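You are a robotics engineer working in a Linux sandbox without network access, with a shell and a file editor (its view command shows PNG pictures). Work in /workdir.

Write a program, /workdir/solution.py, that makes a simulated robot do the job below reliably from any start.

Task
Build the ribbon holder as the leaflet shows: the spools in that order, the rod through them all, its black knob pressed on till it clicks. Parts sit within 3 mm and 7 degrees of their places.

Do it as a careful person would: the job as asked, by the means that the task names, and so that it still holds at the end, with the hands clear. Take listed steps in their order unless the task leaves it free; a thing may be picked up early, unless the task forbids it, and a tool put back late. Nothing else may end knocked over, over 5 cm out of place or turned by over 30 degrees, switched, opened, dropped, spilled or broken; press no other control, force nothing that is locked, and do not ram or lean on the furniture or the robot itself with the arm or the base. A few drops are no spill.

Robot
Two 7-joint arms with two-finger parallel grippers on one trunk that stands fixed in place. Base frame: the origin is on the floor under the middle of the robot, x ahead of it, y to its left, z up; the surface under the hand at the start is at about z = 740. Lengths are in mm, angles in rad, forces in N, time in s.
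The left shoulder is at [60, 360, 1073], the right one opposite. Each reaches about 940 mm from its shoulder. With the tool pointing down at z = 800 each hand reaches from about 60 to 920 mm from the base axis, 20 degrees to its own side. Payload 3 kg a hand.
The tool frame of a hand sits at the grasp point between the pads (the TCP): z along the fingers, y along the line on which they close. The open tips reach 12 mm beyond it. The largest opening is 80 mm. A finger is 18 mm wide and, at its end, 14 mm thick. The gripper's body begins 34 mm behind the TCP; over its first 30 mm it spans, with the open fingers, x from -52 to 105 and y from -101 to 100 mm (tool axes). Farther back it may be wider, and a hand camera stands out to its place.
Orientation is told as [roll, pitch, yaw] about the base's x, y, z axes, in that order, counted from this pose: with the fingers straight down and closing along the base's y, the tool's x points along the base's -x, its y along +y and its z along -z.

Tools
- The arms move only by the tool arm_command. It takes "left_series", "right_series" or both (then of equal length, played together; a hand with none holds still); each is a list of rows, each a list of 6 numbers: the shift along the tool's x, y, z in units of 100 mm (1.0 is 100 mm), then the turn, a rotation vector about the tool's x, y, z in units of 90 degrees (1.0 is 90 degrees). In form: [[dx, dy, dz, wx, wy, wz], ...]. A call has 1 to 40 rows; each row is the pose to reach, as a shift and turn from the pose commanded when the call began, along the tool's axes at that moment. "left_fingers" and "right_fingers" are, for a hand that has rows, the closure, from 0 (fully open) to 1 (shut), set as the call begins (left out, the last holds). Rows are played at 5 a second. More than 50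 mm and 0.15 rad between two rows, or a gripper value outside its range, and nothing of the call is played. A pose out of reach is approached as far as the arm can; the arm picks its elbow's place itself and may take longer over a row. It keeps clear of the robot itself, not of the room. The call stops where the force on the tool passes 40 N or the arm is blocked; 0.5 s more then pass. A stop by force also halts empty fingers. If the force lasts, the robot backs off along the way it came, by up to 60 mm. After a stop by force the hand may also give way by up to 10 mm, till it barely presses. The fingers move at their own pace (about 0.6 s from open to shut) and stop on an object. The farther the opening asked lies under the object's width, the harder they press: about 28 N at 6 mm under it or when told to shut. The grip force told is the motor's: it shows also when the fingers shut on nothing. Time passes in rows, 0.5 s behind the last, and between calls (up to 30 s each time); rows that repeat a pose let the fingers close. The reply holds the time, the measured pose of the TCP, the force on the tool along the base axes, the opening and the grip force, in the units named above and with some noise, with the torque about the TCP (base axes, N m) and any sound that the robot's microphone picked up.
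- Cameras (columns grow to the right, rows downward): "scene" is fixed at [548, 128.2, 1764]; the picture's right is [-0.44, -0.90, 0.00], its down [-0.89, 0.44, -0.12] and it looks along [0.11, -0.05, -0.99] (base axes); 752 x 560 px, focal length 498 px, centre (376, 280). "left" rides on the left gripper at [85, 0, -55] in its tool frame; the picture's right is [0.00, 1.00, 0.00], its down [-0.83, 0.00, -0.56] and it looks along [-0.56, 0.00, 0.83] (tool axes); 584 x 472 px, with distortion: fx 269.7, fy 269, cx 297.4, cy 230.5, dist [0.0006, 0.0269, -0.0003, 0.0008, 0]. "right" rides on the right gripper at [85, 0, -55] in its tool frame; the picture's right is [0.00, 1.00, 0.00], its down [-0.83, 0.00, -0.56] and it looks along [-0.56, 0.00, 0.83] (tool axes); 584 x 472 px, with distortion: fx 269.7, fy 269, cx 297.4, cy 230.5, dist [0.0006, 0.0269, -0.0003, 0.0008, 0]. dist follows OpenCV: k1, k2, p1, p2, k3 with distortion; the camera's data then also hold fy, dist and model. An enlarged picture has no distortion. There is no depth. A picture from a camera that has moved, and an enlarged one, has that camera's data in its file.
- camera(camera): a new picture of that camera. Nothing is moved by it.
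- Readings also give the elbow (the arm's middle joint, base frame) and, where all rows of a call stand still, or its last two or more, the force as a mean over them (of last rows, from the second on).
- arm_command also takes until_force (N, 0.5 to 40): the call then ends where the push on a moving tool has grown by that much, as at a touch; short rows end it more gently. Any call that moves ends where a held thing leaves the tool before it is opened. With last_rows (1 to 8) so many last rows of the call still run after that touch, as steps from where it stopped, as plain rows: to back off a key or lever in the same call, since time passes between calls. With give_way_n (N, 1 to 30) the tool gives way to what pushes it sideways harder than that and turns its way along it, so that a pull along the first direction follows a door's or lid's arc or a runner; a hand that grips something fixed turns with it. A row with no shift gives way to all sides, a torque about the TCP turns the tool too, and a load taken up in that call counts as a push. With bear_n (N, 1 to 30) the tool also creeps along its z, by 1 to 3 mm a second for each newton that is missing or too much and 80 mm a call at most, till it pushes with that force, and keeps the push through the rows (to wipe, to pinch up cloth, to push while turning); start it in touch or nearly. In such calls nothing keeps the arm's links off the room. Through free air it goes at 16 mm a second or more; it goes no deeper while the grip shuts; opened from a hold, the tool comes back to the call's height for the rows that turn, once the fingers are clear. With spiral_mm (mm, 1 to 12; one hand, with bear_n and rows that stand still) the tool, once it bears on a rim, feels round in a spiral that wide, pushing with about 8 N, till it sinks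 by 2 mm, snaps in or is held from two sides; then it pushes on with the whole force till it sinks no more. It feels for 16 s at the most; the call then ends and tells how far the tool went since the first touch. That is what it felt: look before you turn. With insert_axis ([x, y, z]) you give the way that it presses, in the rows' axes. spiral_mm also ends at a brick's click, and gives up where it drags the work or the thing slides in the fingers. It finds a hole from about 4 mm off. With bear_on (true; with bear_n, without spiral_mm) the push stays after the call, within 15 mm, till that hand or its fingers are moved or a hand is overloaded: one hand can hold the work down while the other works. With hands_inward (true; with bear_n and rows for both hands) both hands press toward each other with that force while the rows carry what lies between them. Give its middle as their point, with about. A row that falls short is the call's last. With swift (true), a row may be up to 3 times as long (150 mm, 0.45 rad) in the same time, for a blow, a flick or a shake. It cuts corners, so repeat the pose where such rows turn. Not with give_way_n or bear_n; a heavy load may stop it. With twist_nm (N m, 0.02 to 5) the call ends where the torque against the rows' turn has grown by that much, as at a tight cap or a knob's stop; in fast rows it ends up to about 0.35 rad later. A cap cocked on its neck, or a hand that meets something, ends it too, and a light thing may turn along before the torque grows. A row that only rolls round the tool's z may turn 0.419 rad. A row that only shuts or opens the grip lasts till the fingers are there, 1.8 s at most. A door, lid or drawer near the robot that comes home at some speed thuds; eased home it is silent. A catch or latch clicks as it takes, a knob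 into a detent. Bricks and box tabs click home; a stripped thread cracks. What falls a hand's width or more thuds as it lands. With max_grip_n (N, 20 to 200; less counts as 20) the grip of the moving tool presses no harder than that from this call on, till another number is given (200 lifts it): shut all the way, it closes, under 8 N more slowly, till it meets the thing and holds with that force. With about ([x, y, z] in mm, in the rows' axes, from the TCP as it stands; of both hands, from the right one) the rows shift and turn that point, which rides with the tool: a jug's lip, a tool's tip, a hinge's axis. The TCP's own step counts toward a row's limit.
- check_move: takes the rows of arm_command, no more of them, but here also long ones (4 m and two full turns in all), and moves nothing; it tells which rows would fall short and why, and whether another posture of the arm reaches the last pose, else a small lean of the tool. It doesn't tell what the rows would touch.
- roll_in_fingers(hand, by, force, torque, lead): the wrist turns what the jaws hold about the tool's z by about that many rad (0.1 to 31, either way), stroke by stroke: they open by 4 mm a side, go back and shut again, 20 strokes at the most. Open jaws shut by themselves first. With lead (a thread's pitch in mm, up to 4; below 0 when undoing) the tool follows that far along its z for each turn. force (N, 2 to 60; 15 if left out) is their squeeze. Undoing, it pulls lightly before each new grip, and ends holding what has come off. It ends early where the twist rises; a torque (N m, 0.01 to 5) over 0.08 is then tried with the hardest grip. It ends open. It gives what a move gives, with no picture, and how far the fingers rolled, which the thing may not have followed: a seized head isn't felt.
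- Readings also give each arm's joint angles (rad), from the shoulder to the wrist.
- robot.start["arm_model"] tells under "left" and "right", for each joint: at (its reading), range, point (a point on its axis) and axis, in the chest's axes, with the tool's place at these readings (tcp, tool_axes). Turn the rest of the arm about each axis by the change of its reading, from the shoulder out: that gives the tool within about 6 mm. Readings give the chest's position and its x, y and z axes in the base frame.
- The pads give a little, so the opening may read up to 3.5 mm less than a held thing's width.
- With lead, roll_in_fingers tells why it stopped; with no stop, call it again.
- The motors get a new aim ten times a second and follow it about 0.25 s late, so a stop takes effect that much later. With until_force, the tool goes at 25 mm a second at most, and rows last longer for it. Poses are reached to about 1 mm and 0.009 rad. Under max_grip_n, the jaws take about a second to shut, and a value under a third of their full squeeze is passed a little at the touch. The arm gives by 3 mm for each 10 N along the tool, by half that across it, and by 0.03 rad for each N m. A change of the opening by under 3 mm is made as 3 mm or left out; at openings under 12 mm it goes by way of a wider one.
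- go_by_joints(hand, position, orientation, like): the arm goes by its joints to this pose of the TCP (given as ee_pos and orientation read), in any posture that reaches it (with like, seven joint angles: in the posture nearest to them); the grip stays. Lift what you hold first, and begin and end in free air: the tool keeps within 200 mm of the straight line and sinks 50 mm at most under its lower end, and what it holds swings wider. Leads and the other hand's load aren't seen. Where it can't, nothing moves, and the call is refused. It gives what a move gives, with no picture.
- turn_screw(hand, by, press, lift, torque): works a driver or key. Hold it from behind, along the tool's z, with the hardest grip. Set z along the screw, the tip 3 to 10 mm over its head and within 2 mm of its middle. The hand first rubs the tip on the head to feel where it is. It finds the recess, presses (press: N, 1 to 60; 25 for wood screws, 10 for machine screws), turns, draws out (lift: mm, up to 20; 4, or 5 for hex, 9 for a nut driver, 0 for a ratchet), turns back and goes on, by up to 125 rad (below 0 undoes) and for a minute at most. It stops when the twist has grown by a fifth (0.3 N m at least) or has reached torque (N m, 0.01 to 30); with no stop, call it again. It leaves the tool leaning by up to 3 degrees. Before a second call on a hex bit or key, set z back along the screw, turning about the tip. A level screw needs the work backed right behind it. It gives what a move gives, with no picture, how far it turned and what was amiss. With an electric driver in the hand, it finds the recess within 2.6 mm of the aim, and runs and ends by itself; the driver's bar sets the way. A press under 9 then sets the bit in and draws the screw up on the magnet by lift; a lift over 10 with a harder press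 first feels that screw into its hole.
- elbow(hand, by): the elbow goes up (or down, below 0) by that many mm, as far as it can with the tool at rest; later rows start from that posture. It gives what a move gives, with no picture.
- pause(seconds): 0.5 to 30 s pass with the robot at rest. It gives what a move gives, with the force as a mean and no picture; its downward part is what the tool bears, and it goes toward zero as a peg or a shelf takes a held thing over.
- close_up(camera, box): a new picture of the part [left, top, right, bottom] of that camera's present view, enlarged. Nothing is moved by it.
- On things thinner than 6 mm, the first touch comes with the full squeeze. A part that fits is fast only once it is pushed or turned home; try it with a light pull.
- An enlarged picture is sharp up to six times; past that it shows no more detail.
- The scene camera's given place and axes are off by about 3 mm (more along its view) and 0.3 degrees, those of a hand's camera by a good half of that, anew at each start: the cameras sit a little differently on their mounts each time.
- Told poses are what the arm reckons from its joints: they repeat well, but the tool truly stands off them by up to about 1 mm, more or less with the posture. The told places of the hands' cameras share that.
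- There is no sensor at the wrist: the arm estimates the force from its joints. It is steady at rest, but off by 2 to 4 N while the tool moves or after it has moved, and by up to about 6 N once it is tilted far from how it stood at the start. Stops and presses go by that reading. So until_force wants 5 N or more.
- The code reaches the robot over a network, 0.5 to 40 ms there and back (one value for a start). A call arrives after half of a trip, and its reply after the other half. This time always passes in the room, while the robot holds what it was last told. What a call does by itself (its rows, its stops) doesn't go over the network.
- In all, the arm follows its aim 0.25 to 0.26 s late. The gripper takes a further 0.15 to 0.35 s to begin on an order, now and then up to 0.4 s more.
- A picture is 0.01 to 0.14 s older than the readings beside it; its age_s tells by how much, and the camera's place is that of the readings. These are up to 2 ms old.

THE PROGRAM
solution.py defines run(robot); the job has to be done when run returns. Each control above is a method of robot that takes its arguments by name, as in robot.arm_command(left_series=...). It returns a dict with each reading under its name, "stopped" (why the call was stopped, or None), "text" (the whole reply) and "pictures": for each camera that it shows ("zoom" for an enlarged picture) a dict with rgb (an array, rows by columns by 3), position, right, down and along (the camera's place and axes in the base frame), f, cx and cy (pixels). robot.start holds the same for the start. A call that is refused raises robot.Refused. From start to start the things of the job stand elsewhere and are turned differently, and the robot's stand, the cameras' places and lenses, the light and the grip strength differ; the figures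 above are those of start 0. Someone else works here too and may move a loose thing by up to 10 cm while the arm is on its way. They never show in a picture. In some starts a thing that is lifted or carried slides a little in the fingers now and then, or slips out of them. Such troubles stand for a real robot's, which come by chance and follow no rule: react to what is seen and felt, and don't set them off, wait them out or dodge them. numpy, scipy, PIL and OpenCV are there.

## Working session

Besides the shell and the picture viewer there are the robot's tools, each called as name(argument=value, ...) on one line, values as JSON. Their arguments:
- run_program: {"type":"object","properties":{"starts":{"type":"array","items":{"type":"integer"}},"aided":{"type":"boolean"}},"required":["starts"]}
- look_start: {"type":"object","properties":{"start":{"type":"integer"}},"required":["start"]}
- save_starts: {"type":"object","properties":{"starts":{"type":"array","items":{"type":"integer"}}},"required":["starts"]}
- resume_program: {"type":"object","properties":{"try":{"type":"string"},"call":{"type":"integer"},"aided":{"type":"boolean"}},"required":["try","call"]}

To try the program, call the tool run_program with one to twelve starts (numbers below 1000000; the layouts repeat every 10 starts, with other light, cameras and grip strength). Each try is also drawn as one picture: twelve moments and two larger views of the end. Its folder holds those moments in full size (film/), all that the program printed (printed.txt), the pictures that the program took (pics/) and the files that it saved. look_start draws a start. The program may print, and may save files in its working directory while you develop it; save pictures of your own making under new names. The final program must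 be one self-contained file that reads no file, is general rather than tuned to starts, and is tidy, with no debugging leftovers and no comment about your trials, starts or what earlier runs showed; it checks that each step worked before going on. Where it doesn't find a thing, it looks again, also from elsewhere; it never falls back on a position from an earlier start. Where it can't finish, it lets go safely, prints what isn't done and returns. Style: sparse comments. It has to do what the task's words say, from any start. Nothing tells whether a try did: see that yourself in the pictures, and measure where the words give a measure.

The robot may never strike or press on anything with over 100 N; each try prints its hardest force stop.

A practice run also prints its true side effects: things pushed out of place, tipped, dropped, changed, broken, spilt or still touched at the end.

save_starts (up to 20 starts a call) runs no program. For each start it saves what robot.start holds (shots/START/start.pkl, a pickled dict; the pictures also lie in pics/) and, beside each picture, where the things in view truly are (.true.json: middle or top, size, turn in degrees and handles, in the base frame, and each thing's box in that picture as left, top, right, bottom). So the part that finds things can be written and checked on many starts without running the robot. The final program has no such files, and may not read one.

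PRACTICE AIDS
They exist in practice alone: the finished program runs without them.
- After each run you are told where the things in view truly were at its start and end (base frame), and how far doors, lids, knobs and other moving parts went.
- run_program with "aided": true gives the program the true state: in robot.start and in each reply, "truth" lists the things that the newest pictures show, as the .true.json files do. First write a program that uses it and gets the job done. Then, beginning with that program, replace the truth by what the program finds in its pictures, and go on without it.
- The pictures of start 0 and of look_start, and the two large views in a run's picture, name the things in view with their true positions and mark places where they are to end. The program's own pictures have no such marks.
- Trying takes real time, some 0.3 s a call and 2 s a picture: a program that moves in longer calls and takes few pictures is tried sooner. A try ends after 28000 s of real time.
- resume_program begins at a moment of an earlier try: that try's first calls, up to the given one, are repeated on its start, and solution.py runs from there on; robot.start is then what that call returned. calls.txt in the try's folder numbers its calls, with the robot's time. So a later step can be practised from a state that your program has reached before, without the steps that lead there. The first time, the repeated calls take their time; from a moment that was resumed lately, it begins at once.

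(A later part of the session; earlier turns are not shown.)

```bash
cd /workdir && cat dev/src/50_handle.py && cat dev/src/40_plan.py
```

```text
# ---------------------------------------------------------------- handling

HOVER = 70.0
FAIR = 7.0


class Handler:
    """Finds, takes, carries and sets down parts."""

    def __init__(self, rig, bench):
        self.rig, self.bench = rig, bench
        self.site = None

    def outline(self, grip):
        """Points on a hand and on what it holds."""
        points = [BODY, finger_points(0, 80)]
        if grip:
            points.append(apply(inv(grip.grasp), footprint(grip.part)))
        return np.vstack(points)

    def route(self, arm, T, onward=()):
        """A way to T from which the arm can also go on by one of the onward ways."""
        for way in routes(arm, arm.T, T, Space(self.bench.heights()), self.outline(arm.load)):
            if onward and arm.reaches(way + onward[0]):
                return way
            if arm.reaches(way) and (not onward or any(arm.reaches(way + rest) for rest in onward[1:])):
                return way
        return None

    def go(self, arm, T, opening=None, onward=()):
        way = self.route(arm, T, onward) or self.route(arm, T)
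        try:
            if way:
                return arm.move(*way, opening=opening)
        except OutOfReach as why:
            print(why)
        cost, joints = arm.postures(T[None])
        with suppress(OutOfReach):
            arm.move(shift(z=max(0, TABLE + 240 - arm.T[2, 3])) @ arm.T)
        if arm.T[2, 3] < TABLE + 150:
            raise Trouble(f"the {arm.side} arm has no room to change its posture")
        arm.swing(shift(z=max(0, TABLE + 240 - T[2, 3])) @ T, joints[0] if np.isfinite(cost[0]) else arm.joints)
        arm.move(T, opening=opening)

    def park(self, *arms):
        for arm in arms:
            if gap(arm.T, arm.home)[0] > 20:
                self.go(arm, arm.home)

    def peer(self, arm, point, distance=230.0):
        """Points a hand's camera at a place from above; gives the picture."""
        poses = np.array([shift(*point) @ tool(yaw, tilt) @ MOUNT @ shift(z=-distance) @ inv(MOUNT)
                          for yaw in range(-90, 91, 30) for tilt in (-10, 5, 20, 34)])
        space = Space(self.bench.heights())
        cost = (space.postures(arm, poses)[0] + 9 * space.judge(shift(z=-30) @ poses, 0, 80)[0]
                + np.abs(tilt_of(poses) - 25) / 30 + gap_angles(arm.T, poses) / 90)
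        if not cost.min() < 60:
            raise Trouble(f"the {arm.side} hand cannot look there")
        self.park(self.rig.other(arm))
        self.go(arm, poses[cost.argmin()])
        return self.rig.view(arm)

    def nearer(self, point):
        return min(self.rig.arms, key=lambda arm: norm(arm.shoulder - point))

    def search(self, part):
        """Looks for a part from above with the arms aside, then with the hands' cameras all over the table."""
        bench = self.bench

        def found(view, arm=None):
            return bench.find(part, view, arm) or bench.find(part, view, arm, 0.7, False)

        places = [T[:3, 3] * (X + Y) + TABLE * Z for T in (part.T, part.dropped_at) if T is not None][:1]
        self.park(*self.rig.arms)
        if found(self.rig.view()):
            return
        for point in places + [(x, y, TABLE) for x in (660, 860) for y in (0, -260, 260, -520, 480)]:
            arm = self.nearer(point)
            with suppress(Trouble):
                if found(self.peer(arm, point, 280), arm):
                    return
        raise Trouble(f"the {part.name} is nowhere to be seen")

    def look(self, arm, part, view=None):
        """Measures a loose part with a hand's camera; false if it had to be sought from elsewhere."""
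        bench = self.bench
        view = view or self.rig.view(arm)
        bench.refine(view, part)
        for _ in range(2):
            T, share = bench.examine(part, bench.close_up(arm, part.surroundings(8)) if part is bench.knob else view)
            if share > 0.75 or not bench.find(part, view, arm, max(share + 0.03, 0.55)):
                break
        if share > 0.55:
            part.T = part.inspected = T
        else:
            self.search(part)
        return share > 0.55

    def options(self, part, task, T=None):
        heights = raised(self.bench.heights(part, *task.before), [(p.shape, U) for p, U in task.before.items()])
        return transfers(part, part.T if T is None else T, task, Space(heights))

    def carries(self, grip, task):
        """The ways from above a part, down to it, and with it to its goal."""
        pick, space = grip.source @ grip.grasp, Space(self.bench.heights(grip.part))
        stations = [way @ grip.goal @ grip.grasp for way in task.ways]
        return [[pick] + way + stations for way in routes(
            grip.arm, shift(z=HOVER) @ pick, shift(z=40) @ stations[0], space, self.outline(grip))[:3]]

    def choose(self, grips, task):
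        """The best grip for which the arm needs no change of posture."""
        tried = []
        for grip in grips:
            pick = grip.source @ grip.grasp
            ends = np.array([pick, grip.goal @ grip.grasp])
            if len(tried) > 7 or grip.cost > grips[0].cost + 8:
                break
            if not any(arm is grip.arm and max(gap(a, b)[1] for a, b in zip(ends, old)) < 20 for arm, old in tried):
                tried.append((grip.arm, ends))
                self.park(self.rig.other(grip.arm))
                if self.route(grip.arm, shift(z=HOVER) @ pick, self.carries(grip, task)):
                    return grip
        return grips[0]

    def pick(self, part, task):
        """Takes a part from where it lies; gives the arm that holds it."""
        arm, seen = None, False
        for _ in range(5):
            grips = self.options(part, task)
            if not grips:
                raise NoGrip(f"there is no way to take the {part.name}")
            handy = [g for g in grips if g.arm is arm and gap(arm.T, g.source @ g.grasp)[1] < 15]
            if seen and handy and handy[0].cost < grips[0].cost + 3:
                grip = handy[0]
                break
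            grip = self.choose(grips, task)
            arm = grip.arm
            self.park(self.rig.other(arm))
            self.go(arm, shift(z=HOVER) @ grip.source @ grip.grasp, grip.hold.opening, self.carries(grip, task))
            seen = self.look(arm, part)
        else:
            raise Trouble(f"the {part.name} is never where it is expected")
        T = grip.source @ grip.grasp
        part.misses.append(T)
        arm.move(shift(z=HOVER - 25) @ T, opening=grip.hold.opening)
        arm.feel(T, 10)
        grip.grasp = inv(grip.source) @ arm.T
        if gap(arm.T, T)[0] > 6 or grip.hold.bearing(grip.grasp) < 0.2:
            raise Trouble(f"the fingers met something above the {part.name}")
        arm.grip(0)
        if not (-1.9 if part is self.bench.knob else -4.5) < arm.opening - grip.hold.width < 2.9:
            arm.grip(grip.hold.opening)
            raise Trouble(f"the fingers did not close on the {part.name}")
        part.misses.pop()
        grip.grasp = shift(*-grip.hold.frame[:3, 1] * (inv(grip.hold.frame) @ grip.grasp)[1, 3]) @ grip.grasp
        arm.load = grip
        self.withdraw(arm)
        return arm

    def withdraw(self, arm):
        """Lifts the held part; a rod or a knob that is engaged is first drawn off along the holder."""
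        bench, part = self.bench, arm.load.part
        if part in (bench.rod, bench.knob):
            x, y, z = (inv(bench.base.T) @ arm.T @ inv(arm.load.grasp))[:3, 3]
            way = 305 - x if part is bench.rod else -122 - x
            if np.hypot(y, z - AXIS) < 12 and (0 < way < 215 if part is bench.rod else -28 < way < 0):
                arm.move(shift(*bench.base.T[:3, 0] * way) @ arm.T, pace=10)
        arm.move(shift(z=20) @ arm.T, pace=10)

    def feel_grip(self, arm):
        grip = arm.load
        if arm.opening < grip.hold.width - 6:
            grip.part.T, grip.part.dropped_at, arm.load = None, arm.T, None
            raise Trouble(f"the {grip.part.name} slipped out of the fingers")

    def see_grip(self, arm, view):
        """Measures how the held part sits in the fingers; a large change has to show clearly."""
        self.feel_grip(arm)
        grip, others, found = arm.load, self.bench.things(), []
        shape, dark = grip.part.shape, grip.part is self.bench.knob
        spread = np.array([0.6, 4, 0.3, 1.5, 0.5, 0.5] if dark else [0.6, 4, 4, 5, 0.5, 0.5])
        turns = [turn(Y, way * degrees) for degrees in (13, 30, 50, 70) for way in (1, -1)]
        for k, nudge in enumerate([shift(), shift(z=8), shift(x=8), shift(x=-8)] + turns):
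            T, share = fit(alone(shape), arm.T @ nudge @ inv(grip.grasp), [view], spread, others, 5.5,
                           (arm.T @ MOUNT)[:3, :3])
            found.append((crispness(view, shape, T, others) + 0.3 * share - (k > 0) * (0.04 + k / 120), T, share))
            if share > 0.75 and k == 0 and not dark:
                break
        _, T, share = max(found, key=lambda f: f[0])
        if share < 0.4:
            raise Trouble(f"the {grip.part.name} cannot be made out in the fingers")
        grip.grasp = inv(T) @ arm.T

    def let_go(self, arm):
        grip = arm.load
        grip.part.T = arm.T @ inv(grip.grasp)
        arm.grip(grip.hold.width + RELEASE)
        arm.load = None

    def set_down(self, arm):
        """Sets the held part down at its grip's goal, and looks where it came to lie."""
        grip = arm.load
        self.go(arm, shift(z=30) @ grip.goal @ grip.grasp)
        self.see_grip(arm, self.rig.view(arm))
        arm.move(shift(z=12) @ grip.goal @ grip.grasp)
        arm.feel(shift(z=-4) @ grip.goal @ grip.grasp, 7)
        self.feel_grip(arm)
        self.let_go(arm)
        arm.move(shift(z=HOVER) @ arm.T)
        self.look(arm, grip.part)

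    def put_away(self, arm):
        """Sets the held part down at the nearest free place that suits the grip."""
        grip, space = arm.load, Space(self.bench.heights())
        places = [grip.source] + [T for rest in RESTS[grip.part.kind][:1 + (grip.part is self.bench.knob)]
                                  for _, T in spots(self.bench, grip.part, [arm], self.site, rest)]
        goals = np.concatenate([likenesses(grip.part.kind, T) for T in places])
        tools = goals @ grip.grasp
        cost = (space.postures(arm, tools)[0] + 3 * space.judge(tools, grip.hold.width, grip.hold.width + RELEASE)[0]
                + 40 * (-tools[:, 2, 2] < STEEPEST) + gap_angles(arm.T, tools) / 90
                + norm(tools[:, :3, 3] - arm.T[:3, 3]) / 200)
        grip.goal = goals[cost.argmin()]
        self.set_down(arm)

    def dump(self, arm):
        """Lowers the held part where it is till it touches, and lets go."""
        if arm.load:
            arm.feel(shift(z=TABLE - arm.T[2, 3]) @ arm.T, 7)
            self.let_go(arm)
            arm.move(shift(z=HOVER) @ arm.T)

    def drag(self, part):
        """Draws a part that the fingers cannot get round to a better place, once it has been seen from near."""
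        arm, path, result = slides(self.bench, part)
        self.park(self.rig.other(arm))
        self.go(arm, shift(z=HOVER) @ path[0], 60, [path])
        if part.T is part.inspected:
            part.misses.append(path[0])
            arm.move(shift(z=25) @ path[0], opening=0)
            arm.touch(path[0], -Z, 9)
            if gap(arm.T, path[0])[0] < 7:
                arm.bear(arm.steps([T @ inv(path[0]) @ arm.T for T in path[1:]], 5), -Z, 10)
                part.T = result
            arm.move(shift(z=HOVER) @ arm.T)
            arm.grip(60)
        self.look(arm, part)

    def restage(self, part, task=None, limit=np.inf):
        """Moves a loose part to a free place, from which it can be taken for its task at under this cost."""
        choices, upside_down = [], part is self.bench.knob and part.T[2, 2] < -0.5
        rest = RESTS[part.kind][int(upside_down)]
        for cost, T in spots(self.bench, part, task.arms if task else self.rig.arms, self.site, rest):
            onward = [grip.cost for grip in self.options(part, task, T)[:1]] if task else [0]
            if onward and onward[0] < limit:
                choices.append((cost + onward[0], T))
        best = (np.inf, None)
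        for cost, T in sorted(choices, key=lambda choice: choice[0])[:30]:
            if cost < best[0] - 1:
                step = Task(self.rig.arms, [T])
                best = min([best] + [(cost + g.cost, step) for g in self.options(part, step)[:1]], key=lambda b: b[0])
        if best[1]:
            self.set_down(self.pick(part, best[1]))
        return best[1] is not None

    def shove_aside(self, part, task=None):
        if not (task and self.restage(part, task)) and not self.restage(part):
            self.drag(part)

    def make_ready(self, part, task):
        """Brings a part to a better place if it lies badly for its task."""
        for _ in range(8):
            cost = min([grip.cost for grip in self.options(part, task)[:1]] + [np.inf])
            with suppress(NoGrip):
                if self.bench.on_top_of(part):
                    self.shove_aside(self.bench.on_top_of(part)[0])
                elif cost < FAIR:
                    return
                elif not self.restage(part, task, cost - 3):
                    if np.isfinite(cost):
                        return
                    self.drag(part)

    def fetch(self, part, task):
        """Takes a part for a task; gives the arm that holds it."""
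        if part.T is None:
            self.search(part)
        for _ in range(2):
            self.make_ready(part, task)
            with suppress(NoGrip):
                return self.pick(part, task)
        raise Trouble(f"the {part.name} cannot be taken")


# ---------------------------------------------------------------- planning

def lattice(lo, hi, step):
    """Points on the faces of a box."""
    P = np.stack(np.meshgrid(*(np.linspace(a, b, int(np.ceil((b - a) / step)) + 1) for a, b in zip(lo, hi))), -1)
    return P[np.any((P == lo) | (P == hi), -1)]


def finger_points(closed, opening):
    P = np.vstack([lattice((-9, closed / 2, -6), (9, opening / 2 + 14.5, 12), 7),
                   lattice((-10, opening / 2 + 14, -15), (10, opening / 2 + 21, -8), 10),
                   lattice((-11, opening / 2 + 14, -34), (11, opening / 2 + 26, -19), 11)])
    return np.vstack([P, P * (1, -1, 1)])


def body_points():
    palm = lattice((-20, -102, -104), (20, 102, -34), 12)
    palm = palm[palm[:, 2] > -104]
    palm[:, 0] *= 1 + (-34 - palm[:, 2]) / 120 * (np.abs(palm[:, 1]) < 60)
    camera = apply(MOUNT, lattice((-14, -14, -25), (14, 14, 1), 14))
    around = np.stack([np.cos(np.arange(20) * np.pi / 10), np.sin(np.arange(20) * np.pi / 10), np.zeros(20)], -1)
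    wrist = [around * r + z * Z for r, z in ((46, -110), (48, -135), (50, -160), (62, -207), (62, -260))]
    return np.vstack([palm, lattice((-52, -16, -81), (-28, 16, -45), 12), lattice((30, -13, -66), (76, 13, -62), 13),
                      camera, *wrist])


BODY = body_points()


class Space:
    """Tells how far a hand and its forearm stay above a height map."""

    def __init__(self, heights):
        self.tight = cv2.dilate(heights, np.ones((3, 3), np.uint8))
        self.wide = cv2.dilate(heights, disc(10))
        # the lowest places for the middle of a ball as thick as the wrist
        self.ball = np.max([cv2.dilate(self.wide[::4, ::4], disc(radius / 4)) + rise
                            for radius, rise in ((16, 62), (32, 56), (48, 44), (56, 22))], 0)

    def headroom(self, arm, poses):
        P = arm.forearm(poses)
        i, j = cells(P)
        return (P[..., 2] - self.ball[i // 4, j // 4]).min(-1)

    def postures(self, arm, poses):
        """Like the arm's own, with the cost of a forearm that comes close to things."""
        cost, joints = arm.postures(poses)
        room = self.headroom(arm, poses)
        return cost + np.where(room < 0, np.inf, (np.maximum(16 - room, 0) / 9) ** 2), joints

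    def above(self, poses, points):
        P = apply(poses, points)
        at = cells(P)
        return (P[..., 2] - self.tight[at]).min(-1), (P[..., 2] - self.wide[at]).min(-1)

    def judge(self, poses, closed, opening):
        """How far each tool pose has to rise to be clear, and the cost of its closeness to things."""
        fingers, fingers_wide = self.above(poses, finger_points(closed, opening))
        body, body_wide = self.above(poses, BODY)
        rise = np.maximum(np.maximum(1.8 - fingers, 4 - body), 0)
        return rise, np.clip((14 - body_wide - rise) / 10, 0, 2) ** 2 + np.clip(-(fingers_wide + rise) / 5, 0, 0.7)


class Hold:
    """A pair of faces (or a drum's axis) to grip: the frame's y is the closing line, its origin the pads' aim."""

    def __init__(self, frame, width, face, cost=0.0, spare=14.0):
        self.frame, self.width, self.cost, self.opening = frame, width, cost, width + spare
        self.face = np.vstack([lattice(lo, hi, 2) for lo, hi in face])
        self.full = 7.5 if np.ptp(self.face[:, :2]) == 0 else 32.0

    def bearing(self, grasps):
        """How much of the pads bears on the part, from 0 to 1."""
        P = apply(inv(grasps), self.face)
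        inside = np.minimum(9 - np.abs(P[..., 0]), 9 - np.abs(P[..., 2] - 3))
        return np.minimum(np.clip(inside / 3, 0, 1).sum(-1) / self.full, 1)


HOLDS = {
    "base": [Hold(shift(x, 0, 11.5) @ turn(Z, 90), 35, [((x, -18, -3), (x, 18, 11))], abs(x) / 15, 8)
             for x in (0, -PITCH, PITCH)],
    "panel": [Hold(shift(x), 48, [((-46, 0, -6), (32, 0, 6))], abs(x - 14) / 25) for x in (22, 14, 2, -14, -32)]
    + [Hold(shift(x), 48, [((-46, 0, -6), (32, 0, 6))], 1.5, 6) for x in (22, 2, -32)]
    + [Hold(shift(x, y) @ turn(X, 90), 12, [((-46, -24, 0), (32, 24, 0))], 1) for x in (20, 0) for y in (-12, 12)],
    "rail": [Hold(shift(x), 34, [((-100, 0, -6), (100, 0, 6))], abs(x) / 12) for x in (0, -20, 20, -40, 40)],
    "rod": [Hold(shift(z=z), 22, [((0, 0, -5), (0, 0, 9))]) for z in (1, -2)],
    "knob": [Hold(shift(z=z), 22, [((0, 0, -10), (0, 0, 7))]) for z in (2, 4, 6)],
    **{colour: [Hold(shift(), 50, [((0, 0, -11), (0, 0, 11))])] for colour in SPOOL_COLOURS}}
SWEEP = np.array([turn(Y, a) @ turn(Z, side) @ shift(z=-back)
                  for a in range(0, 360, 4) for side in (0, 180) for back in (3, 5.5)])
FLIPS = {"base": [], "rod": [], "knob": [], "panel": [X], "rail": [Z]}
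STEEPEST = np.cos(np.radians(66))
RELEASE = 8.0


def spins(kind, T, rolls=(0,)):
    """The poses of a round part that look like T and have their y level, or rolled by these angles."""
    if SHAPES[kind].boxes:
        return [T]
    if abs(T[2, 2]) > 0.9:
        return [T @ turn(Z, a) for a in range(0, 180, 15)]
    level = np.degrees(np.arctan2(T[2, 1], T[2, 0]))
    return [T @ turn(Z, level + roll) for roll in rolls]


def likenesses(kind, T):
    flipped = [T] + [T @ turn(axis, 180) for axis in FLIPS.get(kind, [X])]
    halves = [shift()] if SHAPES[kind].boxes else [shift(), turn(Z, 180)]
    return np.array([V @ half for U in flipped for V in spins(kind, U) for half in halves])


def tilt_of(T):
    return np.degrees(np.arctan2(T[..., 2, 0], -T[..., 2, 2]))


class Task:
    """Where a part is to go: the arms that may take it, its goals, the shifts it passes, and a cost by tool tilt.

    `before` holds the parts that will have gone to other poses by then.
    """

    def __init__(self, arms, goals, ways=((0, 0, 0),), tilts=(-90, 90), strictness=0.1):
        self.arms, self.goals, self.ways = arms, goals, [shift(*way) for way in ways]
        self.tilts, self.strictness, self.before = tilts, strictness, {}

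    def taste(self, poses):
        tilt = tilt_of(poses)
        return self.strictness * np.abs(tilt - np.clip(tilt, *self.tilts))


class Grip:
    """A way to hold a part: `grasp` is the tool's pose in the part's frame."""

    def __init__(self, arm, part, hold, grasp, source, goal=None, cost=0.0):
        self.arm, self.part, self.hold, self.grasp = arm, part, hold, grasp
        self.source, self.goal, self.cost = source, goal, cost


def distrust(part, tools):
    """The cost of tool poses that are like those that have missed this part."""
    return sum(3 * (norm(tools[:, :3, 3] - miss[:3, 3]) < 15) * np.maximum(1 - gap_angles(miss, tools) / 30, 0)
               for miss in part.misses)


def grasps(part, T, space):
    """For each hold: the part's poses, the grasps on them that are clear of all else, and their costs."""
    for hold in HOLDS[part.kind]:
        poses = np.array(spins(part.kind, T, (0, -15, 15, -30, 30)))
        sources, tools = np.repeat(poses, len(SWEEP), 0), (poses[:, None] @ hold.frame @ SWEEP).reshape(-1, 4, 4)
        keep = (-tools[:, 2, 2] > STEEPEST) & (np.abs(tools[:, 2, 1]) < 0.55)
        if not keep.any():
            continue
        sources, tools = sources[keep], tools[keep]
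        rise, cost = space.judge(tools, hold.width, hold.opening)
        tools[:, 2, 3] += rise
        found = inv(sources) @ tools
        bearing = hold.bearing(found)
        keep = (bearing > 0.3) & (rise < 15)
        cost += hold.cost + 6 * (1 - bearing) ** 2 + 2 * (1 + tools[:, 2, 2]) + 4 * np.abs(tools[:, 2, 1])
        cost += distrust(part, tools)
        if keep.any():
            yield hold, sources[keep], found[keep], cost[keep]


def transfers(part, T, task, space):
    """Grips that take a part from T to one of the task's goals, the best first."""
    goals = np.concatenate([likenesses(part.kind, goal) for goal in task.goals])
    out, best = [], 40.0
    for hold, sources, found, floor in grasps(part, T, space):
        ends = goals[:, None] @ found
        floor = floor + 2 * (1 + ends[..., 2, 2]) + task.taste(ends)
        g, f = np.nonzero((-ends[..., 2, 2] > STEEPEST) & (floor < best))
        order = np.argsort(floor[g, f])
        for chunk in np.split(order, np.arange(150, len(order), 150)):
            if not len(chunk) or floor[g[chunk[0]], f[chunk[0]]] > best + 2:
                break
            cost = floor[g[chunk], f[chunk]]
            stations = np.array([way @ ends[g[chunk], f[chunk]] for way in task.ways])
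            for poses in stations:
                rise, close = space.judge(poses, hold.width, hold.width + RELEASE)
                cost = cost + np.where(rise > 1.2, np.inf, close / len(stations) + rise ** 2)
            clear = np.isfinite(cost)
            for arm in task.arms if clear.any() else []:
                picks = sources[f[chunk[clear]]] @ found[f[chunk[clear]]]
                (first, q), *later = (space.postures(arm, poses) for poses in [picks, *stations[:, clear]])
                total = cost[clear] + first + np.mean([c for c, _ in later], 0) + gap_angles(arm.T, picks) / 150
                total += np.abs(q[:, 6] - later[0][1][:, 6]) ** 2 / 12
                out += [Grip(arm, part, hold, found[f[k]], sources[f[k]], goals[g[k]], c)
                        for k, c in zip(chunk[clear], total) if c < 40]
                best = min(best, total.min())
    return sorted(out, key=lambda grip: grip.cost)


def gap_angles(T, poses):
    return np.degrees(norm(rotvec(poses @ inv(T))))


def routes(arm, start, end, space, points):
    """Ways over the things from one pose to another: turning either way round, as it goes or at one of the ends."""
    short = wrap(heading(end[:3, 1]) - heading(start[:3, 1]))
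    out = []
    for yaw in (short, short - 360 * np.sign(short))[:1 + (abs(short) > 30)]:
        rest = pose(end[:3, 3], turn(Z, -yaw) @ end)
        distance, tilted = gap(start, rest)
        turns = int(max(abs(yaw), tilted) / 30) + 1
        together = np.linspace(0, 1, turns + 1)
        orders = [np.c_[together, together], np.c_[np.r_[0, together * 0 + 1], np.r_[0, together]],
                  np.c_[np.r_[together * 0, 1], np.r_[together, 1]]]
        for k, order in enumerate(orders[:1 + 2 * (turns > 1)]):
            path = np.array([pose(between(start, end, s)[:3, 3], turn(Z, yaw * t) @ between(start, rest, t))
                             for s, t in order])
            fine = np.array([between(a, b, t) for a, b in zip(path, path[1:])
                             for t in np.linspace(0, 1, int(gap(a, b)[0] / 15) + 5)])
            room = np.minimum(space.above(fine, points)[1], space.headroom(arm, fine))
            path[:, 2, 3] = np.max(fine[:, 2, 3] + np.maximum(16 - room, 0))
            costs, joints = arm.postures(path)
            wrist = arm.joints[6] if gap(arm.T, start)[0] < 1 else joints[0, 6]
            wound = abs(joints[-1, 6] - wrist + np.radians(yaw)) > np.pi
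            cost = np.minimum(costs[1:], 30).max() + abs(yaw) / 60 + 2 * (k > 0) + 12 * wound
            if path[0, 2, 3] < TABLE + 330:
                out.append((cost, list(path) + [end]))
    return [path for _, path in sorted(out, key=lambda route: route[0])[:4]]
```

```bash
cd /workdir && cat dev/src/30_arm.py && cat dev/src/35_bench.py
```

```text
# ---------------------------------------------------------------- the robot

UPPER_ARM, FOREARM, ELBOW_SET, WRIST_SET, HAND = 316.0, 384.0, 82.5, 88.0, 207.0


def spin(axis, radians):
    return Rotation.from_rotvec(np.multiply.outer(radians, axis)).as_matrix()


class Arm:
    def __init__(self, rig, side):
        self.rig, self.side = rig, side
        self.outward = 1 if side == "left" else -1
        model = rig.reply["arm_model"][side]
        self.signs = np.where(np.arange(7) % 2, 1, -self.outward)
        self.limits = np.sort(np.array(model["range"]) * self.signs[:, None], 1)
        self.shoulder = np.array(rig.reply["chest position"]) + model["point"][0]
        self.home = shift(390, 430 * self.outward, 1000) @ tool()
        self.mount, self.white = MOUNT, None
        self.load = None

    def read(self, name):
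        return np.array(self.rig.reply[f"{self.side}_{name}"], float)

    @property
    def T(self):
        return pose(self.read("ee_pos"), Rotation.from_euler("xyz", self.read("orientation")).as_matrix() @ DOWN)

    @property
    def joints(self):
        return self.read("joint angles") * self.signs

    @property
    def opening(self):
        return float(self.read("gripper_width"))

    def blockers(self):
        """The hand and the links, as far as they hide things from cameras."""
        T, q = self.T, self.joints[6]
        wrist = apply(T, (WRIST_SET * np.cos(q), -WRIST_SET * np.sin(q), -HAND))
        out = [(hand_shape(self.opening), T)]
        for a, b in ((self.shoulder, self.read("elbow")), (self.read("elbow"), wrist)):
            link = Shape()
            link.drums.append((75, -60, norm(b - a) + 50))
            out.append((link, aligned(shift(*a), Z, b - a)))
        return out

    def forearm(self, poses):
        """For each tool pose: points from the wrist along the forearm, in the postures that the arm may pick."""
        z = poses[..., :3, 2]
        back = poses[..., :3, 3] - HAND * z
        side = unit(np.cross(z, (self.shoulder - back) * (X + Y)))
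        wrists = [back + WRIST_SET * unit(np.cross(side, z) + k * side) for k in (-0.75, 0, 0.75)]
        return np.stack([w + unit(self.shoulder - w) * d for w in wrists for d in range(0, 250, 40)], -2)

    def stretch(self, poses):
        """By how much each tool pose lies beyond the arm's easy reach."""
        z = poses[..., :3, 2]
        wrist = poses[..., :3, 3] - HAND * z - self.shoulder
        return np.maximum(np.hypot(np.sum(wrist * z, -1), norm(np.cross(wrist, z)) - WRIST_SET) - 685, 0)

    def postures(self, poses):
        """For each tool pose: the most comfortable joint angles and their cost (inf: out of reach)."""
        lo, hi = self.limits.T.copy()
        lo[5] = 0.0
        q7 = np.arange(lo[6] + 0.12, hi[6] - 0.1, 0.035)
        x, y, z, p = (poses[:, :3, k] for k in range(4))
        x6 = x[:, None] * np.cos(q7)[:, None] - y[:, None] * np.sin(q7)[:, None]
        y6 = np.cross(z[:, None], x6)
        d = (p - HAND * z - self.shoulder)[:, None] + WRIST_SET * x6
        a, b = np.hypot(UPPER_ARM, ELBOW_SET), np.hypot(FOREARM, ELBOW_SET)
        q4 = np.arctan(ELBOW_SET / UPPER_ARM) + np.arctan(ELBOW_SET / FOREARM) + np.arccos(
            np.clip((norm(d) ** 2 - a * a - b * b) / (2 * a * b), -1, 1))
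        ex = ELBOW_SET * (np.cos(q4) - 1) - UPPER_ARM * np.sin(q4)
        sin5 = -np.sum(d * y6, -1) / ex
        i, j = np.nonzero((norm(d) < a + b - 4) & (np.abs(sin5) < 1))
        cost, joints = np.full(len(poses), np.inf), np.zeros((len(poses), 7))
        if not len(i):
            return cost, joints
        q5 = np.arcsin(sin5[i, j])
        q5, i, j = np.r_[q5, np.sign(q5) * np.pi - q5], np.r_[i, i], np.r_[j, j]
        d, x6, y6, z, q4, ex = d[i, j], x6[i, j], y6[i, j], z[i], q4[i, j], ex[i, j]
        ez = ELBOW_SET * np.sin(q4) + UPPER_ARM * np.cos(q4) + FOREARM
        q6 = (np.arctan2(ex * np.cos(q5), ez) - np.arctan2(np.sum(d * x6, -1), np.sum(d * z, -1))) % (2 * np.pi)
        R = np.stack([x6, y6, z], -1) @ spin(Y, -q6) @ spin(Z, -q5) @ spin(Y, -q4)
        way = np.sign(-R[:, 2, 0] + 1e-9)
        q = np.stack([np.arctan2(way * R[:, 1, 2], way * R[:, 0, 2]), way * np.arccos(np.clip(R[:, 2, 2], -1, 1)),
                      np.arctan2(way * R[:, 2, 1], -way * R[:, 2, 0]), q4, q5, q6, q7[j]], -1)
        level = unit(np.cross(Z, d))
        swing = -self.outward * np.degrees(np.arctan2(np.sum(R[:, :, 1] * np.cross(unit(d), level), -1),
                                                      np.sum(R[:, :, 1] * level, -1)))
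        room = np.minimum(q - lo, hi - q)
        each = (np.sum((np.maximum(0.5 - room, 0) / 0.25) ** 2, -1) + ((swing - 5) / 35) ** 2
                + (np.maximum(norm(d) - 680, 0) / 22) ** 2 + (q5 / 2.5) ** 2)
        each[(room.min(-1) < 0.1) | (swing < -50) | (swing > 65)] = np.inf
        order = np.argsort(-each)
        cost[i[order]], joints[i[order]] = each[order], q[order]
        return cost, joints

    def rows(self, path):
        local = inv(self.T) @ np.array(path)
        turns, last = rotvec(local), np.zeros(3)
        for k, v in enumerate(turns):
            last = turns[k] = min((v + n * 2 * np.pi * unit(v) for n in (0, -1, 1)), key=lambda w: norm(w - last))
        return np.hstack([local[:, :3, 3] / 100, turns / (np.pi / 2)]).tolist()

    def reaches(self, path):
        try:
            reply = self.rig.robot.check_move(**{f"{self.side}_series": self.rows(path)})
        except self.rig.robot.Refused:
            return False
        return not any("fall short" in key for key in reply)

    def command(self, path, opening=None, **options):
        options[f"{self.side}_series"] = self.rows(path)
        if opening is not None:
            options[f"{self.side}_fingers"] = float(np.clip(1 - opening / 80, 0, 1))
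        return self.rig.call("arm_command", **options)

    def steps(self, waypoints, pace):
        path, last = [], self.T
        for T in waypoints:
            distance, turned = gap(last, T)
            n = int(max(1, np.ceil(distance / pace), np.ceil(turned / 7.5)))
            path += [between(last, T, (k + 1) / n) for k in range(n)]
            last = T
        return path

    def move(self, *waypoints, opening=None, pace=35.0):
        """Through free air; any stop or shortfall is trouble."""
        path = self.steps(waypoints, pace)
        while path:
            count = len(path) if len(path) <= 40 else 30
            turned = np.cumsum([gap(a, b)[1] for a, b in zip([self.T] + path, path[:count])])
            count = int(np.sum(turned < 165))
            end, reply = path[count - 1], self.command(path[:count], opening)
            if not reply["stopped"] and 3 < gap(self.T, end)[0] < 25:
                reply = self.command(self.steps([end], pace))
            if reply["stopped"]:
                raise Trouble(f"the {self.side} arm stopped on its way: {reply['stopped']}")
            if gap(self.T, end)[0] > 8 or gap(self.T, end)[1] > 5:
                raise OutOfReach(f"the {self.side} arm fell short")
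            path, opening = path[count:], None

    def settle(self, T):
        """Moves to T, and takes out what the arm leaves over."""
        for _ in range(3):
            distance, turned = gap(self.T, T)
            if distance < 0.3 and turned < 0.15:
                break
            self.move(T, pace=20)

    def feel(self, T, force=8.0, pace=5.0):
        """Goes straight toward T until it meets something, and eases off there."""
        way = unit((T - self.T)[:3, 3])
        reply = self.command(self.steps([T], max(pace, gap(self.T, T)[0] / 39)), until_force=force)
        if "blocked" in (reply["stopped"] or ""):
            raise Trouble(f"the {self.side} arm was blocked")
        if not reply["stopped"] and (T - self.T)[:3, 3] @ way > 2.5:
            self.command([self.T @ inv(T) @ self.T])
        return reply

    def touch(self, T, way, beyond, force=6.0, pace=5.0):
        """Feels along `way` for something expected at T; gives how far short of T it was met."""
        for _ in range(3):
            self.feel(shift(*way * beyond) @ T, force, pace)
            if (T - self.T)[:3, 3] @ way < 3:
                break
        return (T - self.T)[:3, 3] @ way

    def bear(self, path, way, force, **options):
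        """Follows a path while it presses along `way`."""
        return self.command(path, bear_n=force, insert_axis=(way @ self.T[:3, :3]).tolist(), **options)

    def worm(self, way, force, width=3.0):
        """Presses the held part along `way`, feeling round for its seat."""
        return self.bear([self.T] * 5, way, force, spiral_mm=width)

    def grip(self, opening):
        if self.command([self.T], opening)["stopped"]:
            self.command([self.T], opening)

    def swing(self, T, joints):
        angles = Rotation.from_matrix(T[:3, :3] @ DOWN).as_euler("xyz")
        reply = self.rig.call("go_by_joints", hand=self.side, position=T[:3, 3].tolist(),
                              orientation=angles.tolist(), like=(joints * self.signs).tolist())
        if reply["stopped"]:
            raise Trouble(f"the {self.side} arm stopped on its way: {reply['stopped']}")


class Rig:
    """The two arms and the three cameras."""

    def __init__(self, robot):
        self.robot, self.reply, self.sounds = robot, dict(robot.start), ""
        self.left, self.right = self.arms = [Arm(self, "left"), Arm(self, "right")]
        self.lenses = dict(robot.start["pictures"])
        self.scene_T, self.scene_white = camera_pose(self.lenses["scene"]), None

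    def call(self, name, **arguments):
        try:
            reply = getattr(self.robot, name)(**arguments)
        except self.robot.Refused as why:
            raise Trouble(f"{name} was refused: {why}")
        self.reply.update(reply)
        self.sounds += str(reply.get("heard", ""))
        return reply

    def squeeze(self, force):
        """Both hands press toward each other."""
        still = [[0.0] * 6] * 12
        self.call("arm_command", left_series=still, right_series=still, bear_n=force, hands_inward=True)

    def other(self, arm):
        return self.left if arm is self.right else self.right

    def view(self, arm=None, points=None):
        """A picture from an arm's camera, or the scene's; enlarged on `points` if given."""
        camera = arm.side if arm else "scene"
        T, white = (arm.T @ arm.mount, arm.white) if arm else (self.scene_T, self.scene_white)
        blockers = self.left.blockers() + self.right.blockers()
        if points is None:
            return View(self.call("camera", camera=camera)["pictures"][camera], T, white, blockers)
        size = np.array(self.lenses[camera]["rgb"].shape[1::-1])
        uv = np.clip(View(self.lenses[camera], T, white).project(points), 0, size)
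        half = size / 2 * np.clip(np.max(np.ptp(uv, axis=0) / size), 1 / 6, 1)
        middle = np.clip((uv.min(0) + uv.max(0)) / 2, half, size - half)
        box = np.round(np.r_[middle - half, middle + half]).astype(int).tolist()
        return View(self.call("close_up", camera=camera, box=box)["pictures"]["zoom"], T, white, blockers)


# ---------------------------------------------------------------- what lies where

CRADLES = Shape().solid((-8, -8, 19), (1, 8, 30)).solid((-8, -8, 163), (1, 8, 174))
UNSEEN = 40.0


class Part:
    def __init__(self, name, kind, place=None):
        self.name, self.kind, self.shape = name, kind, SHAPES[kind]
        self.place = place
        self.T, self.built = None, False
        self.inspected, self.dropped_at, self.misses = None, None, []

    def corners(self, T=None):
        return apply(self.T if T is None else T, self.shape.corners())

    def surroundings(self, margin):
        corners = self.shape.corners()
        return apply(self.T, corners + margin * np.sign(corners))

    def middle(self, T=None):
        return apply(self.T if T is None else T, self.shape.middle())


class Bench:
    """The parts, the boards and all else on the table."""

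    def __init__(self, rig):
        self.rig = rig
        self.base = Part("base", "base")
        self.panels = [Part(f"{which} panel", "panel") for which in ("first", "second")]
        self.spools = [Part(f"{colour} spool", colour) for colour in SPOOL_COLOURS]
        self.rod = Part("rod", "rod", shift(98.5, 0, AXIS) @ LYING)
        self.knob = Part("knob", "knob", shift(-100.5, 0, AXIS) @ LYING)
        self.rail = Part("top rail", "rail", shift(0, 0, 83))
        self.boards = [Part(kind, kind) for kind in ("parts board", "reel board")]
        self.parts = [self.base, *self.panels, *self.spools, self.rod, self.knob, self.rail]
        self.top = self.seen = self.clutter = self.ground = self.cradles = None

    def held(self):
        return [arm.load.part for arm in self.rig.arms if arm.load]

    def loose(self):
        return [p for p in self.parts[1:] if not p.built and p not in self.held()]

    def mounted(self):
        return [p for p in self.parts[1:] if p.built]

    def things(self, *without):
        return [(p.shape, p.T) for p in self.parts if p.T is not None and p not in [*self.held(), *without]]

    def heights(self, *without):
        """The height map; what no picture has shown counts as covered."""
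        return raised(np.maximum(self.ground, TABLE + UNSEEN * (self.top & ~self.seen)), self.things(*without))

    def on_top_of(self, part):
        top = raised(0 * self.ground, [(part.shape, part.T)])
        return [p for p in self.loose() if p.T is not None and p.middle()[2] > part.middle()[2] + 4
                and np.sum(cv2.erode(top, disc(2))[cells(underside(p.shape, p.T))] > 0) > 5]

    def set_base(self, T):
        self.base.T = T
        for part in self.mounted():
            part.T = T @ part.place

    def map_table(self, view):
        self.top, self.seen, self.clutter = read_table(view)
        self.ground = self.clutter

    def map_boards(self):
        self.ground = raised(self.clutter, [(board.shape, board.T) for board in self.boards if board.T is not None])
        if self.cradles is not None:
            self.ground = raised(self.ground, [(CRADLES, self.boards[0].T @ self.cradles)])

    def map_cradles(self):
        board = self.boards[0]
        if board.T is not None and self.rod.T is not None:
            flat = aligned(self.rod.T, Z, self.rod.T[:3, 2] * (X + Y))
            self.cradles = inv(board.T) @ aligned(flat, X, Z)
            self.map_boards()

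    def rest(self, part, T):
        """T at the height and slant that the things under the part give it."""
        heights = raised(self.ground, self.things(part))
        corners = part.corners(T)
        level = np.median(heights[cells((corners + part.middle(T)) / 2)])
        if part.kind in ("panel", "rail") or part is self.rod and abs(level - TABLE - 8) > 3:
            return rested(part.shape, T, ndimage.grey_erosion(heights, 2))
        if part is self.base or part in self.boards:
            level = TABLE
        elif part is self.rod:
            level = TABLE + 13
        elif part in self.spools and abs(T[2, 2]) < 0.5 and abs(level - TABLE - 15) < 3:
            level -= 9
        return shift(z=level - corners[:, 2].min()) @ T

    def measure(self, part, view, prior, reach=8.0):
        """Fits a part that lies loose; gives its pose and how well the picture bears that out."""
        others = [] if part in self.boards else self.things(part)
        if part is self.base:
            others = self.things(part, *self.mounted()) + [(p.shape, prior @ p.place) for p in self.mounted()]
        near = view.eye[2] < 1400

        def fitted(T, depth, slant, span):
            T, share = fit(alone(part.shape), T, [view], np.array([8, 8, depth, slant, slant, 12]), others, span)
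            return T, share * min(1.0, filled(view, part.shape, T, others) / 0.6)

        T = self.rest(part, prior)
        slant = 3.0 if near and np.abs(T[2, :3]).max() < 0.9995 else 0.2
        T, share = fitted(self.rest(part, fitted(T, 1, slant, reach)[0]), 1, slant, 4)
        best = T if near and part not in self.boards else self.rest(part, T), share
        if share < 0.8 and part not in self.boards + [self.knob]:
            for start in (T, prior):
                T, share = fitted(start, 12 if near else 2, 15, reach)
                if part.corners(T)[:, 2].min() > TABLE - 4:
                    best = max(best, (T, share - 0.1), key=lambda b: b[1])
        return best

    def examine(self, part, view):
        """Like `measure`, but weighs the poses that a rod or a knob is easily taken for."""
        if part is self.rod:
            poses = [part.T @ shift(z=d) for d in range(-30, 31, 10)] + [part.T @ shift(z=193) @ turn(X, 180)]
            return max((self.measure(part, view, T) for T in poses), key=lambda b: b[1])
        return self.examine_knob(view) if part is self.knob else self.measure(part, view, part.T, 11)

    def examine_knob(self, view):
        """Tries each attitude on each surface near by, and takes the one whose edges are sharpest."""
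        knob, others, found = self.knob, self.things(self.knob), []
        middle = dark_spot(view, knob.T[:3, 3], others)
        heights, ray = raised(self.ground, others), middle - view.eye
        levels, counts = np.unique(heights[cells(middle + lattice((-14, -14, 0), (14, 14, 0), 7))].round(),
                                   return_counts=True)
        lying = [(turn(Z, yaw) @ LYING, 0) for yaw in range(0, 360, 30)]
        for level in levels[np.argsort(-counts)[:2]]:
            # the glossy side may mirror the table, so that the dark spot is the top alone
            for T, lift in lying + [(turn(X, flip), lift) for flip in (0, 180) for lift in (0, 5, 10)]:
                z = level - knob.corners(T)[:, 2].min()
                T = pose(view.eye + ray * (z + lift - view.eye[2]) / ray[2] - lift * Z, T)
                for reach in (3 if lift else 8, 2):
                    T, share = fit(alone(knob.shape), T, [view], np.array([8, 8, 0.02, 0.02, 0.02, 15]), others, reach)
                corners = knob.corners(T)
                under = heights[cells((corners + T[:3, 3]) / 2)].max()
                crown = 0.85 * corners[corners[:, 2] > corners[:, 2].max() - 3] + 0.15 * T[:3, 3]
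                black = view.sample(crown[None], view.chance("black", "white")).mean()
                score = crispness(view, knob.shape, T, others) + 0.3 * share + black - 0.15 * (abs(under - level) > 3)
                if T[2, 2] < -0.9:
                    score += 0.2 if shows_hole(view, T) else -0.2
                found.append((score + 0.05 * (T[2, 2] > 0.9), T, share * min(1.0, black / 0.6)))
        return max(found, key=lambda f: f[0])[1:]

    def refine(self, view, part):
        """Measures the boards and the loose parts near one that is to be taken."""
        for other in self.boards + self.loose():
            if other is not part and other.T is not None:
                if norm(apply(other.T, footprint(other)) - part.middle()).min() < 70:
                    T, share = self.measure(other, view, other.T, 5.5)
                    if share > 0.75 and gap(T, other.T)[0] < 9 and gap(T, other.T)[1] < 4:
                        other.T = T
                        self.map_boards()

    def find(self, part, view, arm=None, least=0.5, apart=True):
        """Searches a whole picture for a part, and looks closely at what may be it.

        With `apart`, it is not sought on top of things of its own colour.
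        """
        allowed = self.top & seen_cells(view) & ~morph(self.clutter > TABLE, cv2.MORPH_DILATE, 4)
        alike = [p for p in self.boards + self.parts if p is not part and p.T is not None
                 and (p.shape.colours[0] == part.shape.colours[0] or (part is self.rod and p is self.rail))]
        for other in alike if apart else []:
            allowed &= silhouette(other.shape, other.T, view.eye) == 0
        heights = self.clutter if part in self.boards + [self.base] else raised(self.ground, self.things(part))
        inside = morph(self.top, cv2.MORPH_ERODE, 20) & (reach_of(self.rig.arms) < 1050)
        rough = [T for _, T in guesses(view, part.kind, heights, allowed) if inside[cells(part.middle(T))]]
        best, near = (least, None), 0.6 * np.ptp(part.shape.corners(), axis=0).max()
        for _ in range(3):
            if not rough or best[0] > 0.75:
                break
            here = [norm(part.middle(T) - part.middle(rough[0])) < near for T in rough]
            close = self.close_up(arm, np.vstack([part.corners(T) for T, h in zip(rough, here) if h]))
            for k, T in enumerate(T for T, h in zip(rough, here) if h):
                T, share = self.measure(part, close, T)
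                if part is self.base:
                    T = ruler_in_front(close, T)
                if not any(p.kind == part.kind and same_outline(p, T) for p in alike):
                    best = max(best, (share - 0.02 * k, T), key=lambda b: b[0])
            rough = [T for T, h in zip(rough, here) if not h]
        if best[1] is not None:
            part.T = best[1]
            self.seen |= morph(raised(0 * self.ground, [(part.shape, part.T)]) > 0, cv2.MORPH_DILATE, 40)
        return best[1] is not None

    def close_up(self, arm, points):
        return self.rig.view(arm, np.vstack([points - 10, points + 10]))


def same_outline(part, T):
    """Whether a part at T would cover the same patch of the table as it does now."""
    return norm(part.corners(T)[:, None, :2] - part.corners()[:, :2]).min(1).max() < 6


def reach_of(arms):
    """For each cell: how far it is from the nearest of these arms' shoulders."""
    return np.min([norm(PLANE[..., :2] - arm.shoulder[:2]) for arm in arms], 0)


def footprint(part):
    """Points on the box round a part, in its own frame."""
    corners = part.shape.corners()
    return lattice(corners.min(0), corners.max(0), 16)


def filled(view, shape, T, others):
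    """The share of a part's own colour just inside its outline."""
    P, N, outer = shape.contour(apply(inv(T), view.eye))
    P = apply(T, (P - 2.5 * N)[outer])
    P = P[view.sees(P, others)]
    if len(P) < 8:
        return 0.0
    F = view.colour(view.sample(P[None], view.smooth(1.0)))[0]
    return float(np.mean(np.min([misfit(F, name) for name in shape.colours], 0) < 6))


def dark_spot(view, point, others):
    """The middle of the knob-sized black patch near a point."""
    span = np.arange(-30, 31.0)
    P = point + np.stack(np.meshgrid(span, span, [0]), -1)[:, :, 0] @ aligned(shift(), Z, view.eye - point)[:3, :3].T
    dark = view.sample(P, view.chance("black")) * view.sees(P.reshape(-1, 3), others).reshape(P.shape[:2])
    score = ndimage.gaussian_filter(dark, 7, mode="constant") - norm(P - point) / 300
    return P[np.unravel_index(score.argmax(), score.shape)]


def shows_hole(view, T):
    hole, face = (view.sample(apply(T, Shape().ring(0, radius, -10).points)[None]).mean() for radius in (2, 8))
    return hole < 0.6 * face


def ruler_in_front(view, T):
    strip = np.linspace((-90, -39, 11), (90, -39, 11), 40)[None]
    return max((T, T @ turn(Z, 180)), key=lambda U: view.sample(apply(U, strip), view.chance("yellow")).mean())
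```

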